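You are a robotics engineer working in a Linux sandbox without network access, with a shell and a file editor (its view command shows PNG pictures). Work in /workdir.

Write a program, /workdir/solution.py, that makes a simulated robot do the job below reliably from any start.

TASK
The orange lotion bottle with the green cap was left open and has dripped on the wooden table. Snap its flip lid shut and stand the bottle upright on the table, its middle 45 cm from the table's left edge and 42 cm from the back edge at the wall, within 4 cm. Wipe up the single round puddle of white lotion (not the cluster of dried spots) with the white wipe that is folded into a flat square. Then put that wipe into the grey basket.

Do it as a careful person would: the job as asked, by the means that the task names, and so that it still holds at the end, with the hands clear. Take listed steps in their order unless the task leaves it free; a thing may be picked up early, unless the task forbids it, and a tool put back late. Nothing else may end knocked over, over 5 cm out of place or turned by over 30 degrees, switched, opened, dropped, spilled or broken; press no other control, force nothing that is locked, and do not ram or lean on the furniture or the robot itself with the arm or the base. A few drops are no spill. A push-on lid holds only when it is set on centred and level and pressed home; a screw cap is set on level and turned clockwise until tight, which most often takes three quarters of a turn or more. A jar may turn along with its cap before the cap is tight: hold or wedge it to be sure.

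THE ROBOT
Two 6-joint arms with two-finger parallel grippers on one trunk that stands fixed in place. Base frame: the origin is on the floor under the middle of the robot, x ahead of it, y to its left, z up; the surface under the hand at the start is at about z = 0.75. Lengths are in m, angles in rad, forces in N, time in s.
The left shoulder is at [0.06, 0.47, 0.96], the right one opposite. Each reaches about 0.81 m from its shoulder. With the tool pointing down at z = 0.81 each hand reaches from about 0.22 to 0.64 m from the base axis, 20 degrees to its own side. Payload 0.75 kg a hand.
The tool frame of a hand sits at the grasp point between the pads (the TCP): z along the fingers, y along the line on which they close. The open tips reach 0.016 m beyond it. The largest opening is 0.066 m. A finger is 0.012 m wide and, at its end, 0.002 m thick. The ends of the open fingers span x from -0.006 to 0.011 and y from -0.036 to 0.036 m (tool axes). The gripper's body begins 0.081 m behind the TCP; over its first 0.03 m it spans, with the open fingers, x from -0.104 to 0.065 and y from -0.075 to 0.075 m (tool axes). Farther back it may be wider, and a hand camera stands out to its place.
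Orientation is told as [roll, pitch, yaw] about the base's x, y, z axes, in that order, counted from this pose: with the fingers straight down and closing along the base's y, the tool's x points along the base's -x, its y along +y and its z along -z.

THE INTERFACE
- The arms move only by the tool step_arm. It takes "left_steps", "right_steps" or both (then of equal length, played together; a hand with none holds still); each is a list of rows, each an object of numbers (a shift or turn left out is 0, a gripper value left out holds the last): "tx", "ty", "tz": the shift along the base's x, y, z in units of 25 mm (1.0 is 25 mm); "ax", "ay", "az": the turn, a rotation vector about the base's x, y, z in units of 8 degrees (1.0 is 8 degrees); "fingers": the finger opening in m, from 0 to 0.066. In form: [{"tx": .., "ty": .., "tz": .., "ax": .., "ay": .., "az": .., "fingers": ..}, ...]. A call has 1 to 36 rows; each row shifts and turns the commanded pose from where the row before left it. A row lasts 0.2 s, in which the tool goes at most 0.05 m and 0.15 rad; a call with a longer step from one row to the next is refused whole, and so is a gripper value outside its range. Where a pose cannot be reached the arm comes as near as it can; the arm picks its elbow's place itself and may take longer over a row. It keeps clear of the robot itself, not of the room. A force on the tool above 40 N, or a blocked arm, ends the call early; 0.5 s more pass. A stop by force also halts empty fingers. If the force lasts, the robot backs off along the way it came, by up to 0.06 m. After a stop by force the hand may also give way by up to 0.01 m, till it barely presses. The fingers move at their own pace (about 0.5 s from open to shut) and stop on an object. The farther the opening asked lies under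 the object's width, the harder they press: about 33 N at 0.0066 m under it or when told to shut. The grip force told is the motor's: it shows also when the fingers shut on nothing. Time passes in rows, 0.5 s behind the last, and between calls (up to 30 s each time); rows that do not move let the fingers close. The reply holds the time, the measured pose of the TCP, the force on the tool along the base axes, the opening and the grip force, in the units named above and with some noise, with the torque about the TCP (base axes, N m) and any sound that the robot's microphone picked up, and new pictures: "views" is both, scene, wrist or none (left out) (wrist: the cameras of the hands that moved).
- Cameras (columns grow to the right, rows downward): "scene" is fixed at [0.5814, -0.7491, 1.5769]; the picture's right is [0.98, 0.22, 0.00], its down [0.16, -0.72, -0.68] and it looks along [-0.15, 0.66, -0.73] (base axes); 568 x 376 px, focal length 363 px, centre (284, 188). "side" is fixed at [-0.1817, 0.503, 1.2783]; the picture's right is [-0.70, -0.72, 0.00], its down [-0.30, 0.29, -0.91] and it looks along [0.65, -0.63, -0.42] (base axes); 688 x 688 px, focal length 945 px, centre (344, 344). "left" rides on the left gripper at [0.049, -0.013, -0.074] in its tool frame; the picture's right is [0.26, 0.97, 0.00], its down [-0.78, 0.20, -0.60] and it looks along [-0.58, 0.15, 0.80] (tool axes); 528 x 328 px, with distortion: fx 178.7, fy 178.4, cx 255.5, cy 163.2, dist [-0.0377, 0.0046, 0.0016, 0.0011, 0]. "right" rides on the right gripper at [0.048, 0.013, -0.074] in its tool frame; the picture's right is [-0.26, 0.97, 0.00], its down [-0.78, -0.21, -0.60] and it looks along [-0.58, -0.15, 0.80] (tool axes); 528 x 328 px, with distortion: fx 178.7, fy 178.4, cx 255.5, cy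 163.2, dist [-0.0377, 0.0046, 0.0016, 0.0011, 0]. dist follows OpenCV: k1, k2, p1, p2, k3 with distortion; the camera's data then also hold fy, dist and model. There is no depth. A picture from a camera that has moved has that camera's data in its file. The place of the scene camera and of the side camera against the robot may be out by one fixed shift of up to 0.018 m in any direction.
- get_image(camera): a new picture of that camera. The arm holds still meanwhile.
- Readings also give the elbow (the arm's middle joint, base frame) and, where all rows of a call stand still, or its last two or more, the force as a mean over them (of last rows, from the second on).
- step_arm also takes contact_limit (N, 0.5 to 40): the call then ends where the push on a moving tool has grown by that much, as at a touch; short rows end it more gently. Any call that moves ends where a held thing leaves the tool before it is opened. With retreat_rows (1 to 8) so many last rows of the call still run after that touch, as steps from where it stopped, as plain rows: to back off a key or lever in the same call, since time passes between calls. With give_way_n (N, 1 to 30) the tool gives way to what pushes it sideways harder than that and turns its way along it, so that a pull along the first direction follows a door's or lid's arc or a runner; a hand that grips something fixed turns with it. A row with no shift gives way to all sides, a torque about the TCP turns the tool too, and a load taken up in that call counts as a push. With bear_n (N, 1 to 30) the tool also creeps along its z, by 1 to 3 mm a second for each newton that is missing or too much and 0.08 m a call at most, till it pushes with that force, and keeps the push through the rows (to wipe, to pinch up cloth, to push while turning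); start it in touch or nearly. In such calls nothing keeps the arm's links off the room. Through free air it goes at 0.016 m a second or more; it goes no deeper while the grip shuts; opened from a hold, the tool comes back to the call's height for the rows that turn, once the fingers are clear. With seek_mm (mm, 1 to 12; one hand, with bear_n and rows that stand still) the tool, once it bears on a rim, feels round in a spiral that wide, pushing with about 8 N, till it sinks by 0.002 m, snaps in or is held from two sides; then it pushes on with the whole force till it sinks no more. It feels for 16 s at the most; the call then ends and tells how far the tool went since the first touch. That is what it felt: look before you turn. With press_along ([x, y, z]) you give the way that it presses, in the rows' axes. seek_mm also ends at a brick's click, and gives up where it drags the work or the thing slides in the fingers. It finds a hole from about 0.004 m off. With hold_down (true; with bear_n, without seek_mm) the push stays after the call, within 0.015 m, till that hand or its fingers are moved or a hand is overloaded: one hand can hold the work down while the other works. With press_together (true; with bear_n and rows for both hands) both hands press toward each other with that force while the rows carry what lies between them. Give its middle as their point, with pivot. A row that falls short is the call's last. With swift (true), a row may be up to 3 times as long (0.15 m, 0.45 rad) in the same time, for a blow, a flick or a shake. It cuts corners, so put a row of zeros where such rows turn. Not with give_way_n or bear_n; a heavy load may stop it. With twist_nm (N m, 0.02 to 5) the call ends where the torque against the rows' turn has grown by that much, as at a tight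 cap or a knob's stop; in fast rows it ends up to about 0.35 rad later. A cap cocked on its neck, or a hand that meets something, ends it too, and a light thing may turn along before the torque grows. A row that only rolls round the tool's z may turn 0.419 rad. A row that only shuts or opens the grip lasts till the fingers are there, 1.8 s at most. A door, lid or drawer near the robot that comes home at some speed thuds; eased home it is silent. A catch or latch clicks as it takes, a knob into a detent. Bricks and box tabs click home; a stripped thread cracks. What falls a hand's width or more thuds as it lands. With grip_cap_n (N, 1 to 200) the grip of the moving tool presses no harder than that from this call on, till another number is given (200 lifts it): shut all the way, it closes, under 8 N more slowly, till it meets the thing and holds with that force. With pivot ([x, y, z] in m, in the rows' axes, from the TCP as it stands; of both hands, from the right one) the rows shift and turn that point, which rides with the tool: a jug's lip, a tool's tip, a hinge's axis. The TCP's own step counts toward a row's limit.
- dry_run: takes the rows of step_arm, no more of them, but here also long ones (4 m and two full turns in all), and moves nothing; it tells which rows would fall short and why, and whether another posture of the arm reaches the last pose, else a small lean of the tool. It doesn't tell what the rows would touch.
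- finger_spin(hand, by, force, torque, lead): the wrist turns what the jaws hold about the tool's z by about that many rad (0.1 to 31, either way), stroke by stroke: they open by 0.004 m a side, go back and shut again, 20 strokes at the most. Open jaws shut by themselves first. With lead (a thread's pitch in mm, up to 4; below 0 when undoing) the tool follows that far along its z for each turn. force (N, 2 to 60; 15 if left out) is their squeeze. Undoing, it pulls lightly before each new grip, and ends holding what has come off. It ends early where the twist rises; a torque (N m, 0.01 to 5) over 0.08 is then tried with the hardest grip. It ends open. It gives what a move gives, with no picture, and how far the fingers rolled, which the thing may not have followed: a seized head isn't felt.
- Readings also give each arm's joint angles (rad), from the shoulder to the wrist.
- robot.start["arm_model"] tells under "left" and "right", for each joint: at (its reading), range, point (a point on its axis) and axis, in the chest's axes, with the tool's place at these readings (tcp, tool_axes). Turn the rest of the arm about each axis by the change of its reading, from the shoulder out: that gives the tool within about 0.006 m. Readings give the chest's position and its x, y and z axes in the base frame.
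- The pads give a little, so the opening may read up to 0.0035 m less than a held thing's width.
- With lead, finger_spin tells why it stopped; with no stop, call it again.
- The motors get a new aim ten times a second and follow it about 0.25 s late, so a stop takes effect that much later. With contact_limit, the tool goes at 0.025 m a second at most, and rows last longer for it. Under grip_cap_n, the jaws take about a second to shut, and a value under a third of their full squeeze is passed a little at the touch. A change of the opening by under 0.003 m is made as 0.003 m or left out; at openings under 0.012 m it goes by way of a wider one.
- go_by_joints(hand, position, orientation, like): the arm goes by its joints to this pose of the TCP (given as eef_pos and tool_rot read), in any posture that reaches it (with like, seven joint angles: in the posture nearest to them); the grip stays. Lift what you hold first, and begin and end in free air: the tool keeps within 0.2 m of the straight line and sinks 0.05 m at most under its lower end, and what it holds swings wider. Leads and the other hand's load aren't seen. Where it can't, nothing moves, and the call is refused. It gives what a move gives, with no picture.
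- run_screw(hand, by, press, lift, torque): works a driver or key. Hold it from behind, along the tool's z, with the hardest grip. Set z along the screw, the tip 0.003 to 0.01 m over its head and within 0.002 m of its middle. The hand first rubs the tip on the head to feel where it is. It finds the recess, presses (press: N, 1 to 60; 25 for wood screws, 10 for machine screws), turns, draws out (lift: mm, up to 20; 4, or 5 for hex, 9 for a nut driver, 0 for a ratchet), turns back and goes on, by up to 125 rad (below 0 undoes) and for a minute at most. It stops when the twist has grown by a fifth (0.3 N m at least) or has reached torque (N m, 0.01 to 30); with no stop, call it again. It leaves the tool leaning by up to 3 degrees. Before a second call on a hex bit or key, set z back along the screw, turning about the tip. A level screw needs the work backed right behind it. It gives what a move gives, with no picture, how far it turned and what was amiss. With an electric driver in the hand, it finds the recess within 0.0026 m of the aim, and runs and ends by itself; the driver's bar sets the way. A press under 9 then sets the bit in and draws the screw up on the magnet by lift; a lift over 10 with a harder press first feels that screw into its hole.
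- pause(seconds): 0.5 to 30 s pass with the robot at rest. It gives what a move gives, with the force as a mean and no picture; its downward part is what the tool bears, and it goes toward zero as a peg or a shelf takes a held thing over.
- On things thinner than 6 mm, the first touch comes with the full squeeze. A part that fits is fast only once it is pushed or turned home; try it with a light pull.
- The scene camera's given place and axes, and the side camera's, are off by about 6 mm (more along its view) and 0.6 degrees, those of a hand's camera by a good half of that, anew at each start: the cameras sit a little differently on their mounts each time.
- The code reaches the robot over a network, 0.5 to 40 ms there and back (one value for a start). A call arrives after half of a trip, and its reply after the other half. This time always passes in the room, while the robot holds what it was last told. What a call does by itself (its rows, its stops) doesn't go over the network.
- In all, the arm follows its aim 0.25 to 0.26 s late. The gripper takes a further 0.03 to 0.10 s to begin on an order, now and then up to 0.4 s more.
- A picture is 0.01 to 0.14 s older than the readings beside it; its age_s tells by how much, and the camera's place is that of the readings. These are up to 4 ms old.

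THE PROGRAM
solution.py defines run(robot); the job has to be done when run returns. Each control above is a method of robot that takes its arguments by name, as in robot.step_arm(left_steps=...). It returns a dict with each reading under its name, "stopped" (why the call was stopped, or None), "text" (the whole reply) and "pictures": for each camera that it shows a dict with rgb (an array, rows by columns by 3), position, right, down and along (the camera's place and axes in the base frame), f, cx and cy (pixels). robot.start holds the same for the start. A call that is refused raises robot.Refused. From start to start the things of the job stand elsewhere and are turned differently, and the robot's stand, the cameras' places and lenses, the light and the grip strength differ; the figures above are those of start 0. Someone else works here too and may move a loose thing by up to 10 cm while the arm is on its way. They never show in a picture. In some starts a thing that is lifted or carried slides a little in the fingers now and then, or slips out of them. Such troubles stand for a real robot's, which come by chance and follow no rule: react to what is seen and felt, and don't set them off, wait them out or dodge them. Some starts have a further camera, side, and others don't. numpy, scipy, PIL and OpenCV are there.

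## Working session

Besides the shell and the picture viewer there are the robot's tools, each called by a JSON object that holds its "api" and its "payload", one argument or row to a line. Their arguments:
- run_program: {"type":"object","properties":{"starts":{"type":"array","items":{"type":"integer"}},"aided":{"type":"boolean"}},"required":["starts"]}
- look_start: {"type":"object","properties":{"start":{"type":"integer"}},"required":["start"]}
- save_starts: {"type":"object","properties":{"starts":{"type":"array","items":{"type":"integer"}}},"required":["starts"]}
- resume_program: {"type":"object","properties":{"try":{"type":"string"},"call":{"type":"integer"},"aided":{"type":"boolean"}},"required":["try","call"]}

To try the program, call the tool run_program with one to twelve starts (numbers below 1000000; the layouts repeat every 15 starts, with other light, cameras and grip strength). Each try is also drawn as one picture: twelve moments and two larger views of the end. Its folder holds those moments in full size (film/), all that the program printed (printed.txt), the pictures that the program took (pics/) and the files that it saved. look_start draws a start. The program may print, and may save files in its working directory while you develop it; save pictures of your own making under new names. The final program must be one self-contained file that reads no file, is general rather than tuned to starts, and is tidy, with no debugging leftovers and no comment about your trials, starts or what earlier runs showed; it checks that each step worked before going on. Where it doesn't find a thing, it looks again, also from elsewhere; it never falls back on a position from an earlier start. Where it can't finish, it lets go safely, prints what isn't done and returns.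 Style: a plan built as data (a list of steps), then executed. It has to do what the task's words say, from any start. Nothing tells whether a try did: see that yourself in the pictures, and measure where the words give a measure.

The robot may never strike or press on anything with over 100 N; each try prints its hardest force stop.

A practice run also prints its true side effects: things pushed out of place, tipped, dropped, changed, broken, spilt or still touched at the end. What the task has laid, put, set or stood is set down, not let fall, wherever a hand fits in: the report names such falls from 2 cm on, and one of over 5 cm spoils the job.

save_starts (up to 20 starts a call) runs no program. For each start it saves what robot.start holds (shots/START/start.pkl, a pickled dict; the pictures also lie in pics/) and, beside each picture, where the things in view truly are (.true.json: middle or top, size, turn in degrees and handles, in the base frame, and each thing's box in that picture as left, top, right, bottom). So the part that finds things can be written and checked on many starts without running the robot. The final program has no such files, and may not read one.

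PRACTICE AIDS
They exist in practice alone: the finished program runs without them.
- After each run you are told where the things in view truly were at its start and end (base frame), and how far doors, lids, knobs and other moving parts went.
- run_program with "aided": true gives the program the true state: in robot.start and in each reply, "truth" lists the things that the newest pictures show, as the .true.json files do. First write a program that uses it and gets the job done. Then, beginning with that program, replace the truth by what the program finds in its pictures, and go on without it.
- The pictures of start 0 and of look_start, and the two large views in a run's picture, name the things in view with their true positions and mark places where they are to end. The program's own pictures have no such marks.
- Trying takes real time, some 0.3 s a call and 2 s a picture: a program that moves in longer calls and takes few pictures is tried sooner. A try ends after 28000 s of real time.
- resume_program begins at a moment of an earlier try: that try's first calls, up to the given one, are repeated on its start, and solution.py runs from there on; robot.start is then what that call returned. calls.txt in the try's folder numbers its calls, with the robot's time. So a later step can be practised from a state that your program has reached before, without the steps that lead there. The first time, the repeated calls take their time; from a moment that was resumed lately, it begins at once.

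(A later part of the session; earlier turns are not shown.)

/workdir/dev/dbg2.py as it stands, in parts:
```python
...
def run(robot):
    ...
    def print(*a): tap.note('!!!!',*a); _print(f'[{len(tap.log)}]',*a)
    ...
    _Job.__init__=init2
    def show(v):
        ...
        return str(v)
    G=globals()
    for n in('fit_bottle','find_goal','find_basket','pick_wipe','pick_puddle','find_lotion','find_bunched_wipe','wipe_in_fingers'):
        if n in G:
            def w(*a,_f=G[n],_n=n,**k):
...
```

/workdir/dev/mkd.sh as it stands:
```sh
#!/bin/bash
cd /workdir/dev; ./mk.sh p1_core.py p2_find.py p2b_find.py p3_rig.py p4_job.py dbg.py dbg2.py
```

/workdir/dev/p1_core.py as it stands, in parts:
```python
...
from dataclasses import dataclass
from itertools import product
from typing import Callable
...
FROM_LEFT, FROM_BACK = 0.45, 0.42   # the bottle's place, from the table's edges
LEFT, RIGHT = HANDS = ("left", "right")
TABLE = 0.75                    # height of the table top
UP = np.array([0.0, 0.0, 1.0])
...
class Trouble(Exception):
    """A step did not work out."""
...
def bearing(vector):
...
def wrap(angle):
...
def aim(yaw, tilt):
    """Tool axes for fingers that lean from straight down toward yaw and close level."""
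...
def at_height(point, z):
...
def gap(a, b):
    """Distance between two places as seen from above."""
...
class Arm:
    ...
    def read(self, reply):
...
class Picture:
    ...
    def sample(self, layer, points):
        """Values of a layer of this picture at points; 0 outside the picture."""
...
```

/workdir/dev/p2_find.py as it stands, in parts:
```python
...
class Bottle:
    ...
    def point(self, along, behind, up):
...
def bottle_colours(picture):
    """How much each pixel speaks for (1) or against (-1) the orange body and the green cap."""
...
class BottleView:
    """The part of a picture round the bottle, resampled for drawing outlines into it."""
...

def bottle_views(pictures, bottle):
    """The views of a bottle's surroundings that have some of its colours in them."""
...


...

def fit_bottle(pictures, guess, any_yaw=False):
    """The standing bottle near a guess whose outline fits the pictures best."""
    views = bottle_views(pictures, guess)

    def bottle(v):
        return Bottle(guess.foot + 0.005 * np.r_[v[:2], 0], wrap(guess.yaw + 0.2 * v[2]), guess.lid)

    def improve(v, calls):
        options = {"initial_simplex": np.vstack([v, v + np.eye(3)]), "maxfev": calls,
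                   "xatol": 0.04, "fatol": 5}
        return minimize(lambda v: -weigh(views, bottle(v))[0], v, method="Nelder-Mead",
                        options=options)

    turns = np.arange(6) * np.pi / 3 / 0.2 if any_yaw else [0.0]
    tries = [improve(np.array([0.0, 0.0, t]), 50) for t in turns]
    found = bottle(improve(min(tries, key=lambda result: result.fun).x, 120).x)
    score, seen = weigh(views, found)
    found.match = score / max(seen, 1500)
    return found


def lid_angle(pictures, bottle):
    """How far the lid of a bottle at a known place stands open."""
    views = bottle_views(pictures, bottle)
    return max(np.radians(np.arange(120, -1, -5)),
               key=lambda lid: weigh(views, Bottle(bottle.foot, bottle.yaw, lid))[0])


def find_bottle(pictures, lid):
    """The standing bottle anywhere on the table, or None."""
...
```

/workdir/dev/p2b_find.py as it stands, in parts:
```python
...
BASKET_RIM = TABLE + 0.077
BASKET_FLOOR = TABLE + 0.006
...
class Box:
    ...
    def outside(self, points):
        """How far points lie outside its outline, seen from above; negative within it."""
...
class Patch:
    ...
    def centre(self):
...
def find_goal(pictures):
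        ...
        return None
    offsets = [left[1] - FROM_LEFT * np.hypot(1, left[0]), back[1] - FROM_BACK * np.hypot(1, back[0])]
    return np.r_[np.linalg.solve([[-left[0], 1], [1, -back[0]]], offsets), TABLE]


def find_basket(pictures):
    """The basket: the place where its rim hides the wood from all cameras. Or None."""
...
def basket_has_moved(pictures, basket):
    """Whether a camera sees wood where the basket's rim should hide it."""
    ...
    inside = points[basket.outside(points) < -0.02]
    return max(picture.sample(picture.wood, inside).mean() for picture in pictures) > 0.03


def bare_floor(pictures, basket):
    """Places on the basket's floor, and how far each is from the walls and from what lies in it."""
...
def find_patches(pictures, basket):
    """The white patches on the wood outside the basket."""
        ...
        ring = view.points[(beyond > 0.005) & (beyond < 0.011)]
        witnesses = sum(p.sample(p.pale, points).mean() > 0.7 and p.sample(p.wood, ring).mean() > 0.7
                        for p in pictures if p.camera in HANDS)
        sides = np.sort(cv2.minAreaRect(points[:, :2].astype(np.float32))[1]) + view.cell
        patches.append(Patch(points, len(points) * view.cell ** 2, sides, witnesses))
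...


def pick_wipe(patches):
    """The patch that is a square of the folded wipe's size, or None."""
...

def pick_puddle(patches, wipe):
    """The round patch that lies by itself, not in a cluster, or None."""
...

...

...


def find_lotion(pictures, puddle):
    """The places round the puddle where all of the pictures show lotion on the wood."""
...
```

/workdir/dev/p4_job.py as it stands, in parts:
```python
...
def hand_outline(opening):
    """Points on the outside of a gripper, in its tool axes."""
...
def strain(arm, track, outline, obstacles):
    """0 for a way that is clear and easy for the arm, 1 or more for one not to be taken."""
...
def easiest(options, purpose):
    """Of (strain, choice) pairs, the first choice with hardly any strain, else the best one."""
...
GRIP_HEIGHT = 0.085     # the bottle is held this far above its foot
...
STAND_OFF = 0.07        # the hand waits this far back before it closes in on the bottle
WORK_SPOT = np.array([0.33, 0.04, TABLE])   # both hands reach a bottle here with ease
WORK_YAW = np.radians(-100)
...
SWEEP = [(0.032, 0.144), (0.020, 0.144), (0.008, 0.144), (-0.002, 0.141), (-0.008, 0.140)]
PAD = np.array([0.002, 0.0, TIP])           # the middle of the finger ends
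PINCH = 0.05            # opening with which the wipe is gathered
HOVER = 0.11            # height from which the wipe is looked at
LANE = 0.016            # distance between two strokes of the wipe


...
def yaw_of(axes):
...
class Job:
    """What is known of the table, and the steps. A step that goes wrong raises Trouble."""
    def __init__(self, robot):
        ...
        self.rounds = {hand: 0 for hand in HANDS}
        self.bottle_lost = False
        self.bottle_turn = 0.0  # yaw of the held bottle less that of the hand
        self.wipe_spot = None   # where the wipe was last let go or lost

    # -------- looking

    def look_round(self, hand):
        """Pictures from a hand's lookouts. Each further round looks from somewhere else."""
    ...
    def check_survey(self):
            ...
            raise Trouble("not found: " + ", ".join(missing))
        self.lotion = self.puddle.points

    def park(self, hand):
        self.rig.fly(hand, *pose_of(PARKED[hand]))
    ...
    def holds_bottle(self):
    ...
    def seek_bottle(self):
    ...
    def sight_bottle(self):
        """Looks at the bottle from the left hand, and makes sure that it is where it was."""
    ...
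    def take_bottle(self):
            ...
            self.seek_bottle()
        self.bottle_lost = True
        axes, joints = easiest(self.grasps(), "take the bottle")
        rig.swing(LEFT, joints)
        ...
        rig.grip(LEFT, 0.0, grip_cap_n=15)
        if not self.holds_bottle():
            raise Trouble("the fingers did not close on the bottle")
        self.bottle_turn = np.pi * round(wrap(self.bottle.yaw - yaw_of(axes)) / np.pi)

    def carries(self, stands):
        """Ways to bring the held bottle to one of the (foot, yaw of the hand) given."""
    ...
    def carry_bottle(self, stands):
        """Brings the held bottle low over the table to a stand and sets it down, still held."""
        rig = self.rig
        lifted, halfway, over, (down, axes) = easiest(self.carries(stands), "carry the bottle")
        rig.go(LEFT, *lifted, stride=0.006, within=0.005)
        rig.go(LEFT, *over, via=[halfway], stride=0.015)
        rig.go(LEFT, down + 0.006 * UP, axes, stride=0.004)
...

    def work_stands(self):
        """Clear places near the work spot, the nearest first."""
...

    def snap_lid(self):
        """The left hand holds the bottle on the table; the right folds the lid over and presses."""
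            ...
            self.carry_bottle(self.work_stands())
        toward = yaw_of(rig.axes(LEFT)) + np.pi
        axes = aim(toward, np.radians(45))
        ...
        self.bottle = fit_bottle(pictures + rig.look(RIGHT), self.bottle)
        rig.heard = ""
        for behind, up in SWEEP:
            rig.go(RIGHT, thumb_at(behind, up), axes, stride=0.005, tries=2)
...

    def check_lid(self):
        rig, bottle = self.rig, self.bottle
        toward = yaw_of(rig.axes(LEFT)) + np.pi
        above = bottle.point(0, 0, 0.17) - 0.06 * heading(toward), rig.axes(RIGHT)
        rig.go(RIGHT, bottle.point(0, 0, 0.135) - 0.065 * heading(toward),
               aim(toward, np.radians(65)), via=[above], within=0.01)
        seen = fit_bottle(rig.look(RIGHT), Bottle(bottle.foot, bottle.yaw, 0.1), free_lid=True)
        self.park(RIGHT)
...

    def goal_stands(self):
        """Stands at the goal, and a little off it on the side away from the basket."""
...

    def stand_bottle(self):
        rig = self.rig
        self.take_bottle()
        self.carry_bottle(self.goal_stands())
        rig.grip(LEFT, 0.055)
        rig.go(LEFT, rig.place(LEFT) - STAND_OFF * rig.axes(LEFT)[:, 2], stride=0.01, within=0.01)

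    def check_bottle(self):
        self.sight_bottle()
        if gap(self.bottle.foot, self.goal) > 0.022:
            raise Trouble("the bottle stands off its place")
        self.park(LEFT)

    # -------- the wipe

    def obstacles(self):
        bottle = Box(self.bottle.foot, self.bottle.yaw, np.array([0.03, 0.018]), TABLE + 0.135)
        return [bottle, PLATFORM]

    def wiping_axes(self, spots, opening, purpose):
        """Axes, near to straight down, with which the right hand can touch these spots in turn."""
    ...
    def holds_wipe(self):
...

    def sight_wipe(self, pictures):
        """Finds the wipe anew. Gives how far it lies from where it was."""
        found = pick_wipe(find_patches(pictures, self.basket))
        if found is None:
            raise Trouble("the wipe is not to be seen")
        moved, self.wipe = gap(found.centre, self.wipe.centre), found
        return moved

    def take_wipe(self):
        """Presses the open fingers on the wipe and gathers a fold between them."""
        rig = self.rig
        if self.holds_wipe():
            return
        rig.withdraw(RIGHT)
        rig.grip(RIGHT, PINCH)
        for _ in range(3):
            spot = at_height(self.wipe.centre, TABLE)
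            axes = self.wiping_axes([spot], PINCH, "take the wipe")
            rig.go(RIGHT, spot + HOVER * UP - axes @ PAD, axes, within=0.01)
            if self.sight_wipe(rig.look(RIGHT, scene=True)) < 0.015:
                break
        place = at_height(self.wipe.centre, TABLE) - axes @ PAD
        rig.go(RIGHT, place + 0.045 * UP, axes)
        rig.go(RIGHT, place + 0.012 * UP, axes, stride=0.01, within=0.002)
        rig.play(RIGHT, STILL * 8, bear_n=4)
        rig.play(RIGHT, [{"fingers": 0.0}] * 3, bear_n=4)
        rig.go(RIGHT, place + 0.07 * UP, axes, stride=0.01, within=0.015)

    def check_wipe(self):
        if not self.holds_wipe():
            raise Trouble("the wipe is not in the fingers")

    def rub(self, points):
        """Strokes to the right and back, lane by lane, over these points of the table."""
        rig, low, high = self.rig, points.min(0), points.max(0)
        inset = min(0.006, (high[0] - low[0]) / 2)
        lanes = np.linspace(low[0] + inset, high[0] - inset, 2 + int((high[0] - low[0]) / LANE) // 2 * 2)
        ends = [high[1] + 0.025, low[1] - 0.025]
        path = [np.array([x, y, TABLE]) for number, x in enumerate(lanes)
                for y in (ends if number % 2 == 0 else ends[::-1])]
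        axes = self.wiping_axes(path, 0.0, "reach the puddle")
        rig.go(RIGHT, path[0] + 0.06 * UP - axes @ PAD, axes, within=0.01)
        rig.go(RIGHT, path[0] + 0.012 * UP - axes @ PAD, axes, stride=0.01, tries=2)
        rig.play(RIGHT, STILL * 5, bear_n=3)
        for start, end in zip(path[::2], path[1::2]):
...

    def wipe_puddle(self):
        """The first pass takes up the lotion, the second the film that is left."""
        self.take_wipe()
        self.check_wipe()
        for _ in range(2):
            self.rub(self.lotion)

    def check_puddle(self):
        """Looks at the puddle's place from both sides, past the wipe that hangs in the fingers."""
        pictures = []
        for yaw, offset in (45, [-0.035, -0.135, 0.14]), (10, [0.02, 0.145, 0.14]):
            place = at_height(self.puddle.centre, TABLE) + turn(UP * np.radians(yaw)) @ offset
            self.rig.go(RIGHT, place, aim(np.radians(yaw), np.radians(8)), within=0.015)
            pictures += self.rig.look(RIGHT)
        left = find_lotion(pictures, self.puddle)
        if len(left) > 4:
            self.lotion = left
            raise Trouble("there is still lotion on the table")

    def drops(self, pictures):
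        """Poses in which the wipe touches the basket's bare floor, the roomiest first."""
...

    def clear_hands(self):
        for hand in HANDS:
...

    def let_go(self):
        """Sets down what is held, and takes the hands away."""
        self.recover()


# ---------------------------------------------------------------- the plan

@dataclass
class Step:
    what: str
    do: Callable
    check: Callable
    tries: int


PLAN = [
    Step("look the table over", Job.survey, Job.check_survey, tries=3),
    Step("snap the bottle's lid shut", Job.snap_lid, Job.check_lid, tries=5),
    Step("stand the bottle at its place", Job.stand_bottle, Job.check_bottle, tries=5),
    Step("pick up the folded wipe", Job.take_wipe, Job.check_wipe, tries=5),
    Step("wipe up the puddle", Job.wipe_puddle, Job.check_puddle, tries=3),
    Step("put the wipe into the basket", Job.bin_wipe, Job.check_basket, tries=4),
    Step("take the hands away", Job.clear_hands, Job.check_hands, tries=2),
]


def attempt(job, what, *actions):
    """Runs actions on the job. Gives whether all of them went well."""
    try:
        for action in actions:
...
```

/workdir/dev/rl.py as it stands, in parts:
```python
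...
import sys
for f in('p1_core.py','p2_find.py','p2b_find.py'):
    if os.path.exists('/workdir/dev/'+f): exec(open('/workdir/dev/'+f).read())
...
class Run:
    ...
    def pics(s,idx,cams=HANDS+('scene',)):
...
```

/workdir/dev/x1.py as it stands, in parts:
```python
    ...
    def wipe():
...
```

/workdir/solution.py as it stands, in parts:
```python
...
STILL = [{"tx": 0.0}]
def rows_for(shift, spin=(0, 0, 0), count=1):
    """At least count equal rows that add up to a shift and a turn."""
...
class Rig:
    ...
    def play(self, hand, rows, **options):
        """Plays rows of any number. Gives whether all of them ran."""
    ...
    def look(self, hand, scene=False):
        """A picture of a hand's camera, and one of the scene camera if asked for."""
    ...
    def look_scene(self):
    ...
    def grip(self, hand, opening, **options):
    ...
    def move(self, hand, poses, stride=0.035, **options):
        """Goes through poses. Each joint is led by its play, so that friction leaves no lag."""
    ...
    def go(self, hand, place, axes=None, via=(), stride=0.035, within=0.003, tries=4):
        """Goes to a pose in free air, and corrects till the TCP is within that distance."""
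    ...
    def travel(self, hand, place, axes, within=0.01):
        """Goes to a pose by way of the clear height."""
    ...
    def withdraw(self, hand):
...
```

View /workdir/view/a.png

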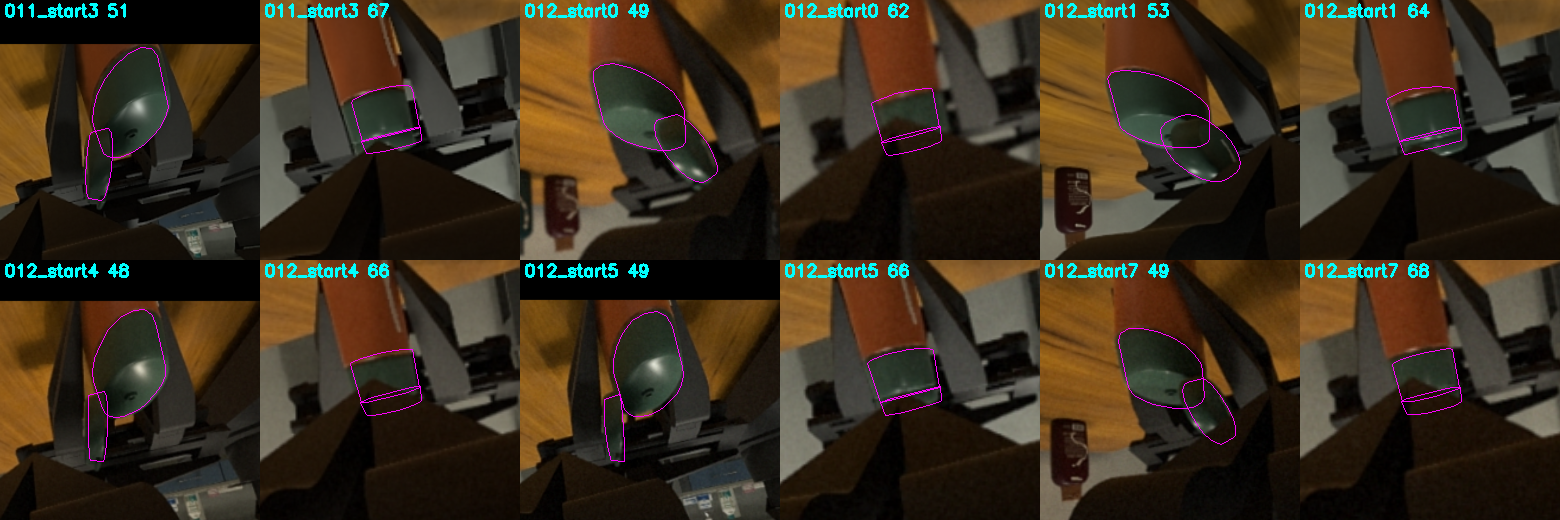

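```bash
cd /workdir/dev; python - <<'EOF'
s=open('p2_find.py').read()
old=s[s.index("def bottle_views("):s.index("def find_bottle(")]
new='''def fit_bottle(pictures, guess, any_yaw=False):
    """The standing bottle near a guess whose outline fits the pictures best."""
    views = [BottleView(p, bottle_colours(p), guess.point(0, 0, 0.075)) for p in pictures]
    views = [view for view in views if (view.orange > 0.5).sum() + (view.green > 0.5).sum() > 50]

    def bottle(v):
        return Bottle(guess.foot + 0.005 * np.r_[v[:2], 0], wrap(guess.yaw + 0.2 * v[2]), guess.lid)

    def weigh(v):
        parts = bottle(v).parts()
        return np.sum([view.weigh(parts) for view in views] or [(0, 0)], 0)

    def improve(v, calls):
        simplex = np.vstack([v, v + np.eye(3)])
        return minimize(lambda v: -weigh(v)[0], v, method="Nelder-Mead", options={
            "initial_simplex": simplex, "maxfev": calls, "xatol": 0.04, "fatol": 5})

    turns = np.arange(6) * np.pi / 3 / 0.2 if any_yaw else [0.0]
    tries = [improve(np.array([0.0, 0.0, t]), 50) for t in turns]
    best = improve(min(tries, key=lambda result: result.fun).x, 120).x
    found, (score, seen) = bottle(best), weigh(best)
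    found.match = score / max(seen, 1500)
    return found


'''
open('p2_find.py','w').write(s.replace(old,new))

s=open('p2b_find.py').read()
s=s.replace("for picture in pictures) > 0.03","for picture in pictures) > 0.06")
s=s.replace('''    offsets = [left[1] - FROM_LEFT * np.hypot(1, left[0]), back[1] - FROM_BACK * np.hypot(1, back[0])]
''','''    offsets = [left[1] - FROM_LEFT * np.hypot(1, left[0]),
               back[1] - FROM_BACK * np.hypot(1, back[0])]
''')
s=s.replace('''        witnesses = sum(p.sample(p.pale, points).mean() > 0.7 and p.sample(p.wood, ring).mean() > 0.7
                        for p in pictures if p.camera in HANDS)
''','''        witnesses = sum(min(p.sample(p.pale, points).mean(), p.sample(p.wood, ring).mean()) > 0.7
                        for p in pictures if p.camera in HANDS)
''')
old=s[s.index("def pick_puddle("):s.index("def find_lotion(")]
new='''def pick_crumpled_wipe(patches, near, puddle):
    """The patch nearest to a place that can be the wipe in any shape, or None."""
    def is_puddle(patch):
        return gap(patch.centre, puddle.centre) < 0.01 and patch.area < 1.2 * puddle.area

    found = [patch for patch in patches if 0.0008 < patch.area < 0.012 and patch.fill > 0.5
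             and patch.centre[0] > 0.2 and gap(patch.centre, near) < 0.16]
    return min(found, key=lambda patch: (is_puddle(patch), gap(patch.centre, near)), default=None)


def pick_puddle(patches, wipe):
    """The round patch that lies by itself, not in a cluster, or None."""
    others = [patch for patch in patches if patch is not wipe]

    def company(patch):
        return sum(gap(other.centre, patch.centre) < 0.11 and other.area > 5e-5
                   for other in others if other is not patch)

    rounds = [patch for patch in others if 0.0008 < patch.area < 0.007 and patch.witnesses >= 2
              and patch.sides[0] > 0.6 * patch.sides[1] and 0.68 < patch.fill < 0.9
              and company(patch) < 3]
    return min(rounds, key=lambda patch: company(patch) - patch.witnesses, default=None)


'''
s=s.replace(old,new)
open('p2b_find.py','w').write(s)
EOF
cat > m5.py <<'EOF'
from rl import *
for name in sys.argv[1:]:
    R=Run(name); P=R.pics(range(24)); B=find_basket(P); pa=find_patches(P,B); w=pick_wipe(pa); pu=pick_puddle(pa,w)
    comp=lambda patch:sum(gap(o.centre, patch.centre) < 0.11 and o.area > 5e-5 for o in pa if o is not patch and o is not w)
    print(name,w.centre[:2].round(3),pu.centre[:2].round(3),comp(pu),pu.witnesses,[(p.centre[:2].round(2).tolist(),comp(p),int(p.witnesses)) for p in pa if 6e-4<p.area<0.009 and gap(p.centre,pu.centre+[0.37,-0.35,0])<0.06])
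EOF
python m5.py 009_start13 009_start9 011_start3 012_start0 012_start1 012_start4 012_start5 012_start7 012_start10
```

```text
009_start13 [0.341 0.011] [ 0.281 -0.127] 0 6 [([0.65, -0.48], 1, 1)]
009_start9 [ 0.337 -0.034] [ 0.279 -0.174] 0 4 [([0.66, -0.52], 2, 0)]
011_start3 [ 0.342 -0.093] [ 0.28  -0.232] 0 5 [([0.65, -0.59], 2, 0)]
012_start0 [0.347 0.01 ] [ 0.285 -0.13 ] 0 4 [([0.66, -0.47], 4, 0)]
012_start1 [ 0.345 -0.043] [ 0.283 -0.183] 0 5 [([0.66, -0.54], 2, 0)]
012_start4 [0.337 0.009] [ 0.274 -0.13 ] 0 5 [([0.64, -0.49], 2, 0)]
012_start5 [ 0.34  -0.087] [ 0.281 -0.227] 0 2 [([0.66, -0.58], 2, 0)]
012_start7 [0.337 0.014] [ 0.277 -0.125] 0 5 [([0.65, -0.47], 2, 1)]
012_start10 [ 0.339 -0.036] [ 0.279 -0.175] 0 4 [([0.65, -0.51], 3, 0)]
```

```bash
cd /workdir/dev; python - <<'EOF'
s=open('p2b_find.py').read()
s=s.replace("0.68 < patch.fill < 0.9\n              and company(patch) < 3]","0.7 < patch.fill < 0.88\n              and company(patch) < 2]")
open('p2b_find.py','w').write(s)

s=open('p4_job.py').read()
def sub(a,b,new):
    global s
    i=s.index(a); j=s.index(b,i); s=s[:i]+new+s[j:]
sub("        self.bottle_lost = False\n        self.bottle_turn","    # -------- looking",'''        self.bottle_lost = self.wipe_lost = False   # they have to be sought before the next grasp
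        self.bottle_down = False    # the held bottle stands on the table
        self.bottle_turn = 0.0      # yaw of the held bottle less that of the hand
        self.wipe_spot = None       # where the wipe was last seen or held

''')
s=s.replace('''        self.lotion = self.puddle.points

''','''        self.lotion, self.wipe_spot = self.puddle.points, self.wipe.centre

''')
s=s.replace('''        self.bottle_lost = True
        axes, joints''','''        self.bottle_lost, self.bottle_down = True, False
        axes, joints''')
s=s.replace('''"carry the bottle")
        rig.go(LEFT, *lifted''','''"carry the bottle")
        self.bottle_down = False
        rig.go(LEFT, *lifted''')
s=s.replace('''        if not self.holds_bottle():
            raise Trouble("the bottle slipped out of the fingers")
        self.bottle = Bottle(at_height(rig.place(LEFT), TABLE),
                             wrap(yaw_of(rig.axes(LEFT)) + self.bottle_turn), self.bottle.lid)
''','''        self.check_hold()
        self.bottle = Bottle(at_height(rig.place(LEFT), TABLE),
                             wrap(yaw_of(rig.axes(LEFT)) + self.bottle_turn), self.bottle.lid)
        self.bottle_down = True

    def check_hold(self):
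        if not self.holds_bottle():
            raise Trouble("the bottle has slipped out of the fingers")

    def release_bottle(self):
        rig = self.rig
        rig.grip(LEFT, 0.055)
        rig.go(LEFT, rig.place(LEFT) - STAND_OFF * rig.axes(LEFT)[:, 2], stride=0.01, within=0.01)
''')
sub("    def snap_lid(self):","        toward = yaw_of",'''    def fetch_bottle(self):
        if not (self.holds_bottle() and self.bottle_down):
            self.take_bottle()
            self.carry_bottle(self.work_stands())

    def snap_lid(self):
        """The left hand holds the bottle on the table; the right folds the lid over and presses."""
        rig = self.rig
        if "click" in rig.heard:
            return
        self.fetch_bottle()
''')
s=s.replace('''        rig.heard = ""
        for behind, up in SWEEP''','''        for behind, up in SWEEP''')
sub("    def check_lid(self):","    def goal_stands",'''    def check_lid(self):
        if "click" not in self.rig.heard:
            raise Trouble("the lid has not clicked shut")
        self.bottle.lid = 0.0
        self.park(RIGHT)

''')
sub("    def stand_bottle(self):","    # -------- the wipe",'''    def stand_bottle(self):
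        self.take_bottle()
        self.carry_bottle(self.goal_stands())
        self.release_bottle()
        self.sight_bottle()
        self.park(LEFT)

    def restand_bottle(self):
        """Looks whether the bottle has been moved meanwhile, and if so stands it back."""
        if not self.holds_bottle():
            self.seek_bottle()
        if self.holds_bottle() or gap(self.bottle.foot, self.goal) > 0.028:
            self.stand_bottle()

    def check_bottle(self):
        if gap(self.bottle.foot, self.goal) > 0.028:
            raise Trouble("the bottle stands off its place")

''')
sub("    def sight_wipe(self","    def check_wipe",'''    def sight_wipe(self, pictures):
        """Finds the wipe anew. Gives how far it lies from where it was."""
        patches = find_patches(pictures, self.basket)
        found = pick_wipe(patches) or pick_crumpled_wipe(patches, self.wipe_spot, self.puddle)
        if found is None:
            raise Trouble("the wipe is not to be seen on the table")
        moved, self.wipe_spot = gap(found.centre, self.wipe_spot), found.centre
        return moved

    def take_wipe(self):
        """Presses the open fingers on the wipe and gathers a fold between them."""
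        rig = self.rig
        if self.holds_wipe():
            return
        rig.withdraw(RIGHT)
        rig.grip(RIGHT, PINCH)
        if self.wipe_lost:
            self.sight_wipe(self.look_round(RIGHT) + rig.look_scene())
        self.wipe_lost = True
        for _ in range(3):
            spot = at_height(self.wipe_spot, TABLE)
            axes = self.wiping_axes([spot], PINCH, "take the wipe")
            rig.go(RIGHT, spot + HOVER * UP - axes @ PAD, axes, within=0.01)
            if self.sight_wipe(rig.look(RIGHT, scene=True)) < 0.015:
                break
        place = at_height(self.wipe_spot, TABLE) - axes @ PAD
        rig.go(RIGHT, place + 0.045 * UP, axes)
        rig.go(RIGHT, place + 0.008 * UP, axes, stride=0.01, tries=2)
        rig.play(RIGHT, STILL * 14, bear_n=6)
        rig.play(RIGHT, [{"fingers": 0.0}] * 3, bear_n=6)
        rig.go(RIGHT, place + 0.07 * UP, axes, stride=0.01, within=0.015)
        self.check_wipe()

''')
sub("    def rub(self","    def check_puddle",'''    def wipe_puddle(self):
        """Strokes from side to side, lane by lane: over the lotion, back, and over it again."""
        rig, low, high = self.rig, self.lotion.min(0), self.lotion.max(0)
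        self.take_wipe()
        inset = min(0.006, (high[0] - low[0]) / 2)
        lanes = np.linspace(low[0] + inset, high[0] - inset, 2 + int((high[0] - low[0]) / LANE))
        ends = [high[1] + OVERSHOOT, low[1] - OVERSHOOT]
        corners = [np.array([x, y, TABLE]) for x, y in product(lanes[[0, -1]], ends)]
        axes = self.wiping_axes(corners, 0.0, "reach the puddle")
        self.carry_wipe(corners[0] + 0.06 * UP - axes @ PAD, axes, within=0.01)
        self.carry_wipe(corners[0] + 0.012 * UP - axes @ PAD, axes, stride=0.01, tries=2)
        rig.play(RIGHT, STILL * 7, bear_n=3)
        for x, y in zip([*lanes, *lanes[::-1], *lanes], cycle(ends[::-1])):
            dx, dy = [x, y] - (rig.place(RIGHT) + rig.axes(RIGHT) @ PAD)[:2]
            rows = rows_for([dx, 0, 0], count=2) + rows_for([0, dy, 0], count=abs(dy) / 0.01)
            rig.play(RIGHT, rows, bear_n=3)
            self.follow_wipe()
        self.carry_wipe(rig.place(RIGHT) + 0.06 * UP, axes, stride=0.01, within=0.015)

''')
s=s.replace('''            raise Trouble("the wipe is not in the fingers")

''','''            raise Trouble("the wipe is not in the fingers")

    def follow_wipe(self):
        """Notes where the hand has taken the wipe, and makes sure that it is still held."""
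        self.wipe_spot = self.rig.place(RIGHT)
        self.check_wipe()

    def carry_wipe(self, place, axes, **options):
        try:
            self.rig.go(RIGHT, place, axes, **options)
        finally:
            self.follow_wipe()

''')
s=s.replace('''            self.rig.go(RIGHT, place, aim(np.radians(yaw), np.radians(8)), within=0.015)
''','''            self.carry_wipe(place, aim(np.radians(yaw), np.radians(8)), within=0.015)
''')
sub("    def drops(self","    def clear_hands",'''    def drops(self):
        """Poses in which the wipe touches the basket's bare floor, the roomiest first."""
        arm = self.rig.arms[RIGHT]
        spots, room = bare_floor(self.overview, self.basket)
        reach = np.linalg.norm((spots - arm.shoulder)[:, :2], axis=1)
        order = np.argsort(0.25 * np.maximum(reach - 0.52, 0) - np.minimum(room, 0.05))
        outline = hand_outline(0.04)
        for spot, tilt, swerve in product(spots[order[:400:16]], (10, 20), (0, -30, 30)):
            axes = aim(bearing(spot - arm.shoulder) + np.radians(swerve), np.radians(tilt))
            place = at_height(spot, BASKET_FLOOR + 0.012) - axes @ PAD
            points = place + outline @ axes.T
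            if self.basket.outside(points[points[:, 2] < BASKET_RIM + 0.012]).max() < -0.025:
                track = self.rig.track(RIGHT, [(at_height(place, OVER_RIM), axes), (place, axes)])
                yield strain(arm, track, outline, self.obstacles()), (place, axes)

    def seek_basket(self):
        self.overview = self.look_round(RIGHT) + self.look_round(LEFT) + self.rig.look_scene()
        found = find_basket(self.overview)
        if found is None:
            raise Trouble("the basket is not to be seen")
        self.basket = found

    def reach_over_basket(self):
        """Brings the wipe over the basket. Gives the pose in which it is to be let go."""
        rig = self.rig
        place, axes = easiest(self.drops(), "reach into the basket")
        self.carry_wipe(at_height(place, OVER_RIM), axes, within=0.005,
                        via=[(at_height(rig.place(RIGHT), OVER_RIM), rig.axes(RIGHT))])
        return place, axes

    def bin_wipe(self):
        rig = self.rig
        if not self.holds_wipe() and self.basket.outside(self.wipe_spot) < -0.01:
            return
        self.take_wipe()
        place, axes = self.reach_over_basket()
        if basket_has_moved(rig.look(RIGHT, scene=True), self.basket):
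            self.seek_basket()
            place, axes = self.reach_over_basket()
        self.carry_wipe(place + 0.025 * UP, axes, stride=0.015, within=0.005)
        self.carry_wipe(place, axes, stride=0.008, tries=2)
        rig.look(RIGHT)
        rig.grip(RIGHT, 0.04)
        rig.go(RIGHT, at_height(place, OVER_RIM), axes, stride=0.012, within=0.015)

    def check_basket(self):
        self.rig.look(RIGHT, scene=True)
        self.rig.go(RIGHT, at_height(self.wipe_spot, 1.0), within=0.02)
        self.rig.look(RIGHT, scene=True)

''')
sub("    def let_go(self):","# ---------------------------------------------------------------- the plan",'''    def let_go(self):
        """Sets down what is held, and takes the hands away."""
        rig = self.rig
        if self.holds_bottle():
            rig.move(LEFT, [(at_height(rig.place(LEFT), TABLE + GRIP_HEIGHT), rig.axes(LEFT))], 0.004)
            self.release_bottle()
        if self.holds_wipe():
            axes = self.wiping_axes([self.wipe.centre], 0.04, "lay the wipe back")
            place = self.wipe.centre + 0.012 * UP - axes @ PAD
            rig.travel(RIGHT, place, axes)
            rig.grip(RIGHT, 0.04)
        self.clear_hands()


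''')
s=s.replace('''LANE = 0.016            # distance between two strokes of the wipe
''','''LANE = 0.02             # two strokes of the wipe are at most this far apart
OVERSHOOT = 0.03        # and they reach this far beyond the lotion
OVER_RIM = BASKET_RIM + 0.08    # the wipe hangs clear of the basket from a TCP this high
''')
sub("PLAN = [","def attempt",'''PLAN = [
    Step("look the table over", Job.survey, Job.check_survey, tries=3),
    Step("bring the bottle between the hands", Job.fetch_bottle, Job.check_hold, tries=6),
    Step("snap the bottle's lid shut", Job.snap_lid, Job.check_lid, tries=5),
    Step("stand the bottle at its place", Job.stand_bottle, Job.check_bottle, tries=6),
    Step("pick up the folded wipe", Job.take_wipe, Job.check_wipe, tries=6),
    Step("wipe up the puddle", Job.wipe_puddle, Job.check_puddle, tries=6),
    Step("put the wipe into the basket", Job.bin_wipe, Job.check_basket, tries=5),
    Step("take the hands away", Job.clear_hands, Job.check_hands, tries=2),
    Step("see that the bottle is still at its place", Job.restand_bottle, Job.check_bottle, tries=4),
]


''')
open('p4_job.py','w').write(s)
s=open('p1_core.py').read()
s=s.replace("from itertools import product","from itertools import cycle, product")
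open('p1_core.py','w').write(s)
EOF
sed -i "s/'find_bunched_wipe'/'pick_crumpled_wipe','basket_has_moved'/" dbg2.py; ./mkd.sh; python -m pyflakes ../solution.py 2>&1 | head
```

```text
built
python3.13: No module named pyflakes
```

```bash
cd /workdir/dev; python - <<'EOF'
s=open('p4_job.py').read()
s=s.replace("self.goal) > 0.028","self.goal) > PLACED")
s=s.replace('''WORK_SPOT = np''','''PLACED = 0.025          # a bottle that is seen this near to its place counts as there
WORK_SPOT = np''',1)
open('p4_job.py','w').write(s)
EOF
./mkd.sh
```

```text
built
```

{"api": "run_program", "payload": {
  "starts": [17,21,23,24,26,27],
  "aided": true
}}

```text
start 17: the program ran to its end; ended at 235 s after 144 calls; force stops 0; side effects: none; picture: runs/013_start17/film.png
truly, at the start (base frame, m): hand lotion flip lid middle [0.47, 0.085, 0.891], turned to 100.0 degrees (shut 0.0, open 150.0); hand lotion bottle middle [0.45, 0.085, 0.809], turned -90.0 degrees; wooden table top [0.498, -0.13, 0.75], turned -90.0 degrees; folded wet wipe middle [0.339, -0.038, 0.752], its own corners [[0.306, 0.0, 0.75], [0.305, 0.0, 0.75], [0.306, -0.001, 0.751], [0.307, 0.0, 0.751]], 27% lying open; plastic basket middle [0.602, -0.202, 0.788], turned -82.0 degrees; hand lotion cap middle [0.45, 0.085, 0.868], turned -90.0 degrees; crumpled wet wipe middle [0.514, -0.147, 0.762], its own corners [[0.443, -0.118, 0.779], [0.486, -0.188, 0.753], [0.558, -0.195, 0.771], [0.533, -0.1, 0.753]], 54% lying open; fresh wet wipe middle [0.576, -0.254, 0.76], its own corners [[0.499, -0.246, 0.76], [0.504, -0.283, 0.76], [0.653, -0.261, 0.76], [0.647, -0.224, 0.76]], 66% lying open; pack of wet wipes middle [0.576, -0.255, 0.759]
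truly, at the end (base frame, m): hand lotion flip lid middle [0.569, 0.053, 0.88], turned to -0.0 degrees (shut 0.0, open 150.0); hand lotion bottle middle [0.569, 0.053, 0.809], turned -59.0 degrees; wooden table top [0.498, -0.13, 0.75], turned -90.0 degrees; folded wet wipe middle [0.589, -0.153, 0.758], its own corners [[0.58, -0.145, 0.754], [0.581, -0.144, 0.754], [0.575, -0.127, 0.756], [0.574, -0.126, 0.759]], 11% lying open; plastic basket middle [0.602, -0.202, 0.788], turned -82.0 degrees; fresh wet wipe middle [0.576, -0.254, 0.76], its own corners [[0.499, -0.246, 0.76], [0.504, -0.283, 0.76], [0.653, -0.261, 0.76], [0.647, -0.224, 0.76]], 66% lying open; pack of wet wipes middle [0.576, -0.255, 0.759]; crumpled wet wipe middle [0.514, -0.146, 0.762], its own corners [[0.443, -0.12, 0.78], [0.487, -0.188, 0.753], [0.569, -0.193, 0.767], [0.53, -0.102, 0.753]], 55% lying open; dish cloth middle [0.493, -0.592, 0.751], its own corners [[0.398, -0.493, 0.751], [0.393, -0.681, 0.751], [0.581, -0.688, 0.751], [0.587, -0.5, 0.751]], 100% lying open
truly, parts that move: hand lotion flip lid turns from 0 (shut) to 150 (open) degrees: 100 at the start, -0 to 100.1 on the way, -0 at the end; foot talc flip lid turns from 0 (shut) to 150 (open) degrees: -0 at the start, -0 to -0 on the way, -0 at the end; night lotion flip lid turns from 0 (shut) to 150 (open) degrees: -0 at the start, -0 to -0 on the way, -0 at the end; elbow rub flip lid turns from 0 (shut) to 150 (open) degrees: -0 at the start, -0 to -0 on the way, -0 at the end
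[145] All steps are done.

start 21: the program ran to its end; ended at 197 s after 114 calls; force stops 0; side effects: none; picture: runs/013_start21/film.png
truly, at the start (base frame, m): hand lotion flip lid middle [0.37, 0.099, 0.891], turned to 100.0 degrees (shut 0.0, open 150.0); hand lotion bottle middle [0.371, 0.079, 0.809], turned 1.0 degrees; wooden table top [0.497, -0.13, 0.75], turned -90.0 degrees; folded wet wipe middle [0.339, -0.038, 0.752], its own corners [[0.306, 0.0, 0.75], [0.305, 0.0, 0.75], [0.306, -0.001, 0.751], [0.307, -0.001, 0.751]], 27% lying open; plastic basket middle [0.66, -0.251, 0.788], turned -98.0 degrees; hand lotion cap middle [0.371, 0.079, 0.868], turned 1.0 degrees; crumpled wet wipe middle [0.591, -0.174, 0.762], its own corners [[0.531, -0.127, 0.779], [0.552, -0.206, 0.753], [0.62, -0.232, 0.772], [0.622, -0.135, 0.753]], 53% lying open; fresh wet wipe middle [0.62, -0.294, 0.76], its own corners [[0.549, -0.266, 0.76], [0.544, -0.303, 0.76], [0.692, -0.322, 0.76], [0.697, -0.285, 0.76]], 66% lying open; pack of wet wipes middle [0.621, -0.295, 0.759]; elbow rub flip lid middle [0.751, 0.171, 0.893], turned to -0.0 degrees (shut 0.0, open 150.0)
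truly, at the end (base frame, m): hand lotion flip lid middle [0.58, 0.048, 0.88], turned to -0.0 degrees (shut 0.0, open 150.0); hand lotion bottle middle [0.58, 0.048, 0.809], turned -60.0 degrees; wooden table top [0.497, -0.13, 0.75], turned -90.0 degrees; folded wet wipe middle [0.335, -0.043, 0.755], its own corners [[0.339, -0.032, 0.75], [0.319, -0.034, 0.75], [0.319, -0.025, 0.75], [0.322, -0.02, 0.752]], 11% lying open; plastic basket middle [0.66, -0.251, 0.788], turned -98.0 degrees; dish cloth middle [0.493, -0.592, 0.751], its own corners [[0.398, -0.493, 0.751], [0.393, -0.681, 0.751], [0.581, -0.688, 0.751], [0.587, -0.5, 0.751]], 100% lying open
truly, parts that move: hand lotion flip lid turns from 0 (shut) to 150 (open) degrees: 100 at the start, -0 to 100.1 on the way, -0 at the end; elbow rub flip lid turns from 0 (shut) to 150 (open) degrees: -0 at the start, -0 to -0 on the way, -0 at the end; night lotion flip lid turns from 0 (shut) to 150 (open) degrees: -0 at the start, -0 to -0 on the way, -0 at the end; foot talc flip lid turns from 0 (shut) to 150 (open) degrees: -0 at the start, -0 to -0 on the way, -0 at the end
[110] put the wipe into the basket: there is no clear way to reach into the basket
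[110] put the wipe into the basket: there is no clear way to reach into the basket
[110] put the wipe into the basket: there is no clear way to reach into the basket
[110] put the wipe into the basket: there is no clear way to reach into the basket
[110] put the wipe into the basket: there is no clear way to reach into the basket
[115] Not done: put the wipe into the basket; take the hands away; see that the bottle is still at its place

start 23: the program ran to its end; ended at 234 s after 140 calls; force stops 0; side effects: none; picture: runs/013_start23/film.png
truly, at the start (base frame, m): hand lotion flip lid middle [0.482, 0.016, 0.891], turned to 100.0 degrees (shut 0.0, open 150.0); hand lotion bottle middle [0.494, 0.032, 0.809], turned 142.0 degrees; wooden table top [0.497, -0.18, 0.75], turned -90.0 degrees; folded wet wipe middle [0.339, -0.088, 0.752], its own corners [[0.306, -0.05, 0.75], [0.305, -0.05, 0.75], [0.306, -0.051, 0.751], [0.307, -0.051, 0.751]], 27% lying open; plastic basket middle [0.623, -0.259, 0.788], turned 77.0 degrees; hand lotion cap middle [0.494, 0.032, 0.868], turned 142.0 degrees; elbow rub flip lid middle [0.751, 0.121, 0.893], turned to -0.0 degrees (shut 0.0, open 150.0); elbow rub cap middle [0.751, 0.121, 0.88], turned -94.0 degrees; night lotion flip lid middle [0.755, 0.199, 0.893], turned to -0.0 degrees (shut 0.0, open 150.0); night lotion cap middle [0.755, 0.199, 0.88], turned -86.0 degrees
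truly, at the end (base frame, m): hand lotion flip lid middle [0.583, -0.006, 0.88], turned to -0.0 degrees (shut 0.0, open 150.0); hand lotion bottle middle [0.583, -0.006, 0.809], turned 137.0 degrees; wooden table top [0.497, -0.18, 0.75], turned -90.0 degrees; folded wet wipe middle [0.51, -0.293, 0.756], its own corners [[0.508, -0.294, 0.753], [0.504, -0.281, 0.753], [0.509, -0.278, 0.754], [0.514, -0.265, 0.759]], 11% lying open; plastic basket middle [0.623, -0.259, 0.788], turned 77.0 degrees
truly, parts that move: hand lotion flip lid turns from 0 (shut) to 150 (open) degrees: 100 at the start, -0 to 100 on the way, -0 at the end; elbow rub flip lid turns from 0 (shut) to 150 (open) degrees: -0 at the start, -0 to -0 on the way, -0 at the end; night lotion flip lid turns from 0 (shut) to 150 (open) degrees: -0 at the start, -0 to -0 on the way, -0 at the end; foot talc flip lid turns from 0 (shut) to 150 (open) degrees: -0 at the start, -0 to -0 on the way, -0 at the end; aloe gel flip lid turns from 0 (shut) to 150 (open) degrees: -0 at the start, -0 to -0 on the way, -0 at the end; spray bottle trigger turns from 0 (shut) to 20 (open) degrees: -0 at the start, -0 to -0 on the way, -0 at the end
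[141] All steps are done.

start 24: the program ran to its end; ended at 233 s after 138 calls; force stops 0; side effects: none; picture: runs/013_start24/film.png
truly, at the start (base frame, m): hand lotion flip lid middle [0.425, 0.15, 0.891], turned to 100.0 degrees (shut 0.0, open 150.0); hand lotion bottle middle [0.414, 0.133, 0.809], turned -34.0 degrees; wooden table top [0.498, -0.13, 0.75], turned -90.0 degrees; folded wet wipe middle [0.339, -0.038, 0.752], its own corners [[0.306, 0.0, 0.75], [0.305, 0.0, 0.75], [0.306, -0.001, 0.751], [0.307, 0.0, 0.751]], 27% lying open; plastic basket middle [0.565, -0.202, 0.788], turned -17.0 degrees; hand lotion cap middle [0.414, 0.133, 0.868], turned -34.0 degrees; crumpled wet wipe middle [0.478, -0.258, 0.762], its own corners [[0.422, -0.31, 0.779], [0.503, -0.301, 0.753], [0.539, -0.239, 0.771], [0.444, -0.221, 0.753]], 53% lying open; pack of wet wipes middle [0.602, -0.248, 0.759]; fresh wet wipe middle [0.601, -0.248, 0.76], its own corners [[0.561, -0.314, 0.76], [0.597, -0.325, 0.76], [0.64, -0.181, 0.76], [0.605, -0.171, 0.76]], 67% lying open
truly, at the end (base frame, m): hand lotion flip lid middle [0.578, 0.05, 0.88], turned to -0.0 degrees (shut 0.0, open 150.0); hand lotion bottle middle [0.579, 0.05, 0.809], turned -59.0 degrees; wooden table top [0.498, -0.13, 0.75], turned -90.0 degrees; folded wet wipe middle [0.508, -0.181, 0.757], its own corners [[0.504, -0.167, 0.753], [0.503, -0.171, 0.754], [0.5, -0.16, 0.753], [0.51, -0.15, 0.754]], 11% lying open; plastic basket middle [0.565, -0.202, 0.788], turned -17.0 degrees; crumpled wet wipe middle [0.477, -0.258, 0.762], its own corners [[0.421, -0.31, 0.779], [0.503, -0.301, 0.753], [0.537, -0.238, 0.775], [0.444, -0.221, 0.753]], 53% lying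 open; dish cloth middle [0.493, -0.592, 0.751], its own corners [[0.398, -0.493, 0.751], [0.393, -0.681, 0.751], [0.581, -0.688, 0.751], [0.587, -0.5, 0.751]], 100% lying open; fresh wet wipe middle [0.601, -0.248, 0.76], its own corners [[0.561, -0.314, 0.76], [0.597, -0.325, 0.76], [0.64, -0.181, 0.76], [0.605, -0.171, 0.76]], 67% lying open
truly, parts that move: hand lotion flip lid turns from 0 (shut) to 150 (open) degrees: 100 at the start, -0 to 100.2 on the way, -0 at the end; foot talc flip lid turns from 0 (shut) to 150 (open) degrees: -0 at the start, -0 to -0 on the way, -0 at the end; night lotion flip lid turns from 0 (shut) to 150 (open) degrees: -0 at the start, -0 to -0 on the way, -0 at the end; elbow rub flip lid turns from 0 (shut) to 150 (open) degrees: -0 at the start, -0 to -0 on the way, -0 at the end
[139] All steps are done.

start 26: the program ran to its end; ended at 229 s after 132 calls; force stops 0; side effects: none; picture: runs/013_start26/film.png
truly, at the start (base frame, m): hand lotion flip lid middle [0.458, 0.17, 0.891], turned to 100.0 degrees (shut 0.0, open 150.0); hand lotion bottle middle [0.476, 0.179, 0.809], turned 115.0 degrees; wooden table top [0.497, -0.08, 0.75], turned -90.0 degrees; folded wet wipe middle [0.339, 0.012, 0.752], its own corners [[0.306, 0.05, 0.75], [0.305, 0.05, 0.75], [0.306, 0.049, 0.751], [0.307, 0.049, 0.751]], 27% lying open; plastic basket middle [0.545, -0.179, 0.788], turned -11.0 degrees; crumpled wet wipe middle [0.464, -0.244, 0.762], its own corners [[0.414, -0.302, 0.779], [0.494, -0.284, 0.753], [0.523, -0.218, 0.772], [0.426, -0.211, 0.753]], 55% lying open; hand lotion cap middle [0.476, 0.179, 0.868], turned 115.0 degrees; pack of wet wipes middle [0.587, -0.221, 0.759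]; fresh wet wipe middle [0.586, -0.221, 0.76], its own corners [[0.554, -0.291, 0.76], [0.59, -0.298, 0.76], [0.618, -0.15, 0.76], [0.581, -0.144, 0.76]], 66% lying open
truly, at the end (base frame, m): hand lotion flip lid middle [0.578, 0.103, 0.88], turned to -0.0 degrees (shut 0.0, open 150.0); hand lotion bottle middle [0.577, 0.103, 0.809], turned 124.0 degrees; wooden table top [0.497, -0.08, 0.75], turned -90.0 degrees; folded wet wipe middle [0.508, -0.134, 0.757], its own corners [[0.495, -0.134, 0.753], [0.487, -0.129, 0.754], [0.489, -0.127, 0.754], [0.49, -0.11, 0.753]], 11% lying open; plastic basket middle [0.545, -0.179, 0.788], turned -11.0 degrees; crumpled wet wipe middle [0.464, -0.244, 0.762], its own corners [[0.414, -0.302, 0.779], [0.494, -0.284, 0.753], [0.523, -0.218, 0.772], [0.426, -0.211, 0.753]], 55% lying open; dish cloth middle [0.493, -0.542, 0.751], its own corners [[0.398, -0.443, 0.751], [0.393, -0.631, 0.751], [0.581, -0.638, 0.751], [0.587, -0.45, 0.751]], 100% lying open; spray bottle trigger middle [0.627, -0.596, 0.975], turned to -0.0 degrees (shut 0.0, open 20.0); fresh wet wipe middle [0.586, -0.221, 0.76], its own corners [[0.554, -0.291, 0.76], [0.59, -0.298, 0.76], [0.618, -0.15, 0.76], [0.581, -0.144, 0.76]], 66% lying open; pack of wet wipes middle [0.587, -0.221, 0.759]
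truly, parts that move: hand lotion flip lid turns from 0 (shut) to 150 (open) degrees: 100 at the start, -0 to 100.1 on the way, -0 at the end; spray bottle trigger turns from 0 (shut) to 20 (open) degrees: -0 at the start, -0 to -0 on the way, -0 at the end; elbow rub flip lid turns from 0 (shut) to 150 (open) degrees: -0 at the start, -0 to -0 on the way, -0 at the end; night lotion flip lid turns from 0 (shut) to 150 (open) degrees: -0 at the start, -0 to -0 on the way, -0 at the end; foot talc flip lid turns from 0 (shut) to 150 (open) degrees: -0 at the start, -0 to -0 on the way, -0 at the end
[133] All steps are done.

start 27: the program ran to its end; ended at 238 s after 141 calls; force stops 0; side effects: none; picture: runs/013_start27/film.png
truly, at the start (base frame, m): hand lotion flip lid middle [0.514, 0.132, 0.891], turned to 100.0 degrees (shut 0.0, open 150.0); hand lotion bottle middle [0.515, 0.112, 0.809], turned 3.0 degrees; wooden table top [0.497, -0.13, 0.75], turned -90.0 degrees; folded wet wipe middle [0.339, -0.038, 0.752], its own corners [[0.306, 0.0, 0.75], [0.305, 0.0, 0.75], [0.306, -0.001, 0.751], [0.307, -0.001, 0.751]], 27% lying open; plastic basket middle [0.63, -0.226, 0.788], turned 101.0 degrees; hand lotion cap middle [0.515, 0.112, 0.868], turned 3.0 degrees; elbow rub flip lid middle [0.751, 0.171, 0.893], turned to -0.0 degrees (shut 0.0, open 150.0)
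truly, at the end (base frame, m): hand lotion flip lid middle [0.573, 0.049, 0.88], turned to -0.0 degrees (shut 0.0, open 150.0); hand lotion bottle middle [0.573, 0.049, 0.809], turned -64.0 degrees; wooden table top [0.497, -0.13, 0.75], turned -90.0 degrees; folded wet wipe middle [0.547, -0.303, 0.757], its own corners [[0.547, -0.286, 0.753], [0.546, -0.282, 0.753], [0.542, -0.28, 0.753], [0.54, -0.275, 0.753]], 12% lying open; plastic basket middle [0.63, -0.226, 0.788], turned 101.0 degrees; dish cloth middle [0.493, -0.592, 0.751], its own corners [[0.398, -0.493, 0.751], [0.393, -0.681, 0.751], [0.581, -0.688, 0.751], [0.587, -0.5, 0.751]], 100% lying open
truly, parts that move: hand lotion flip lid turns from 0 (shut) to 150 (open) degrees: 100 at the start, -0 to 100.1 on the way, -0 at the end; elbow rub flip lid turns from 0 (shut) to 150 (open) degrees: -0 at the start, -0 to -0 on the way, -0 at the end; foot talc flip lid turns from 0 (shut) to 150 (open) degrees: -0 at the start, -0 to -0 on the way, -0 at the end; night lotion flip lid turns from 0 (shut) to 150 (open) degrees: -0 at the start, -0 to -0 on the way, -0 at the end; aloe gel flip lid turns from 0 (shut) to 150 (open) degrees: -0 at the start, -0 to -0 on the way, -0 at the end; spray bottle trigger turns from 0 (shut) to 20 (open) degrees: -0 at the start, -0 to -0 on the way, -0 at the end; foot balm flip lid turns from 0 (shut) to 150 (open) degrees: -0 at the start, -0 to -0 on the way, -0 at the end
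[142] All steps are done.
```

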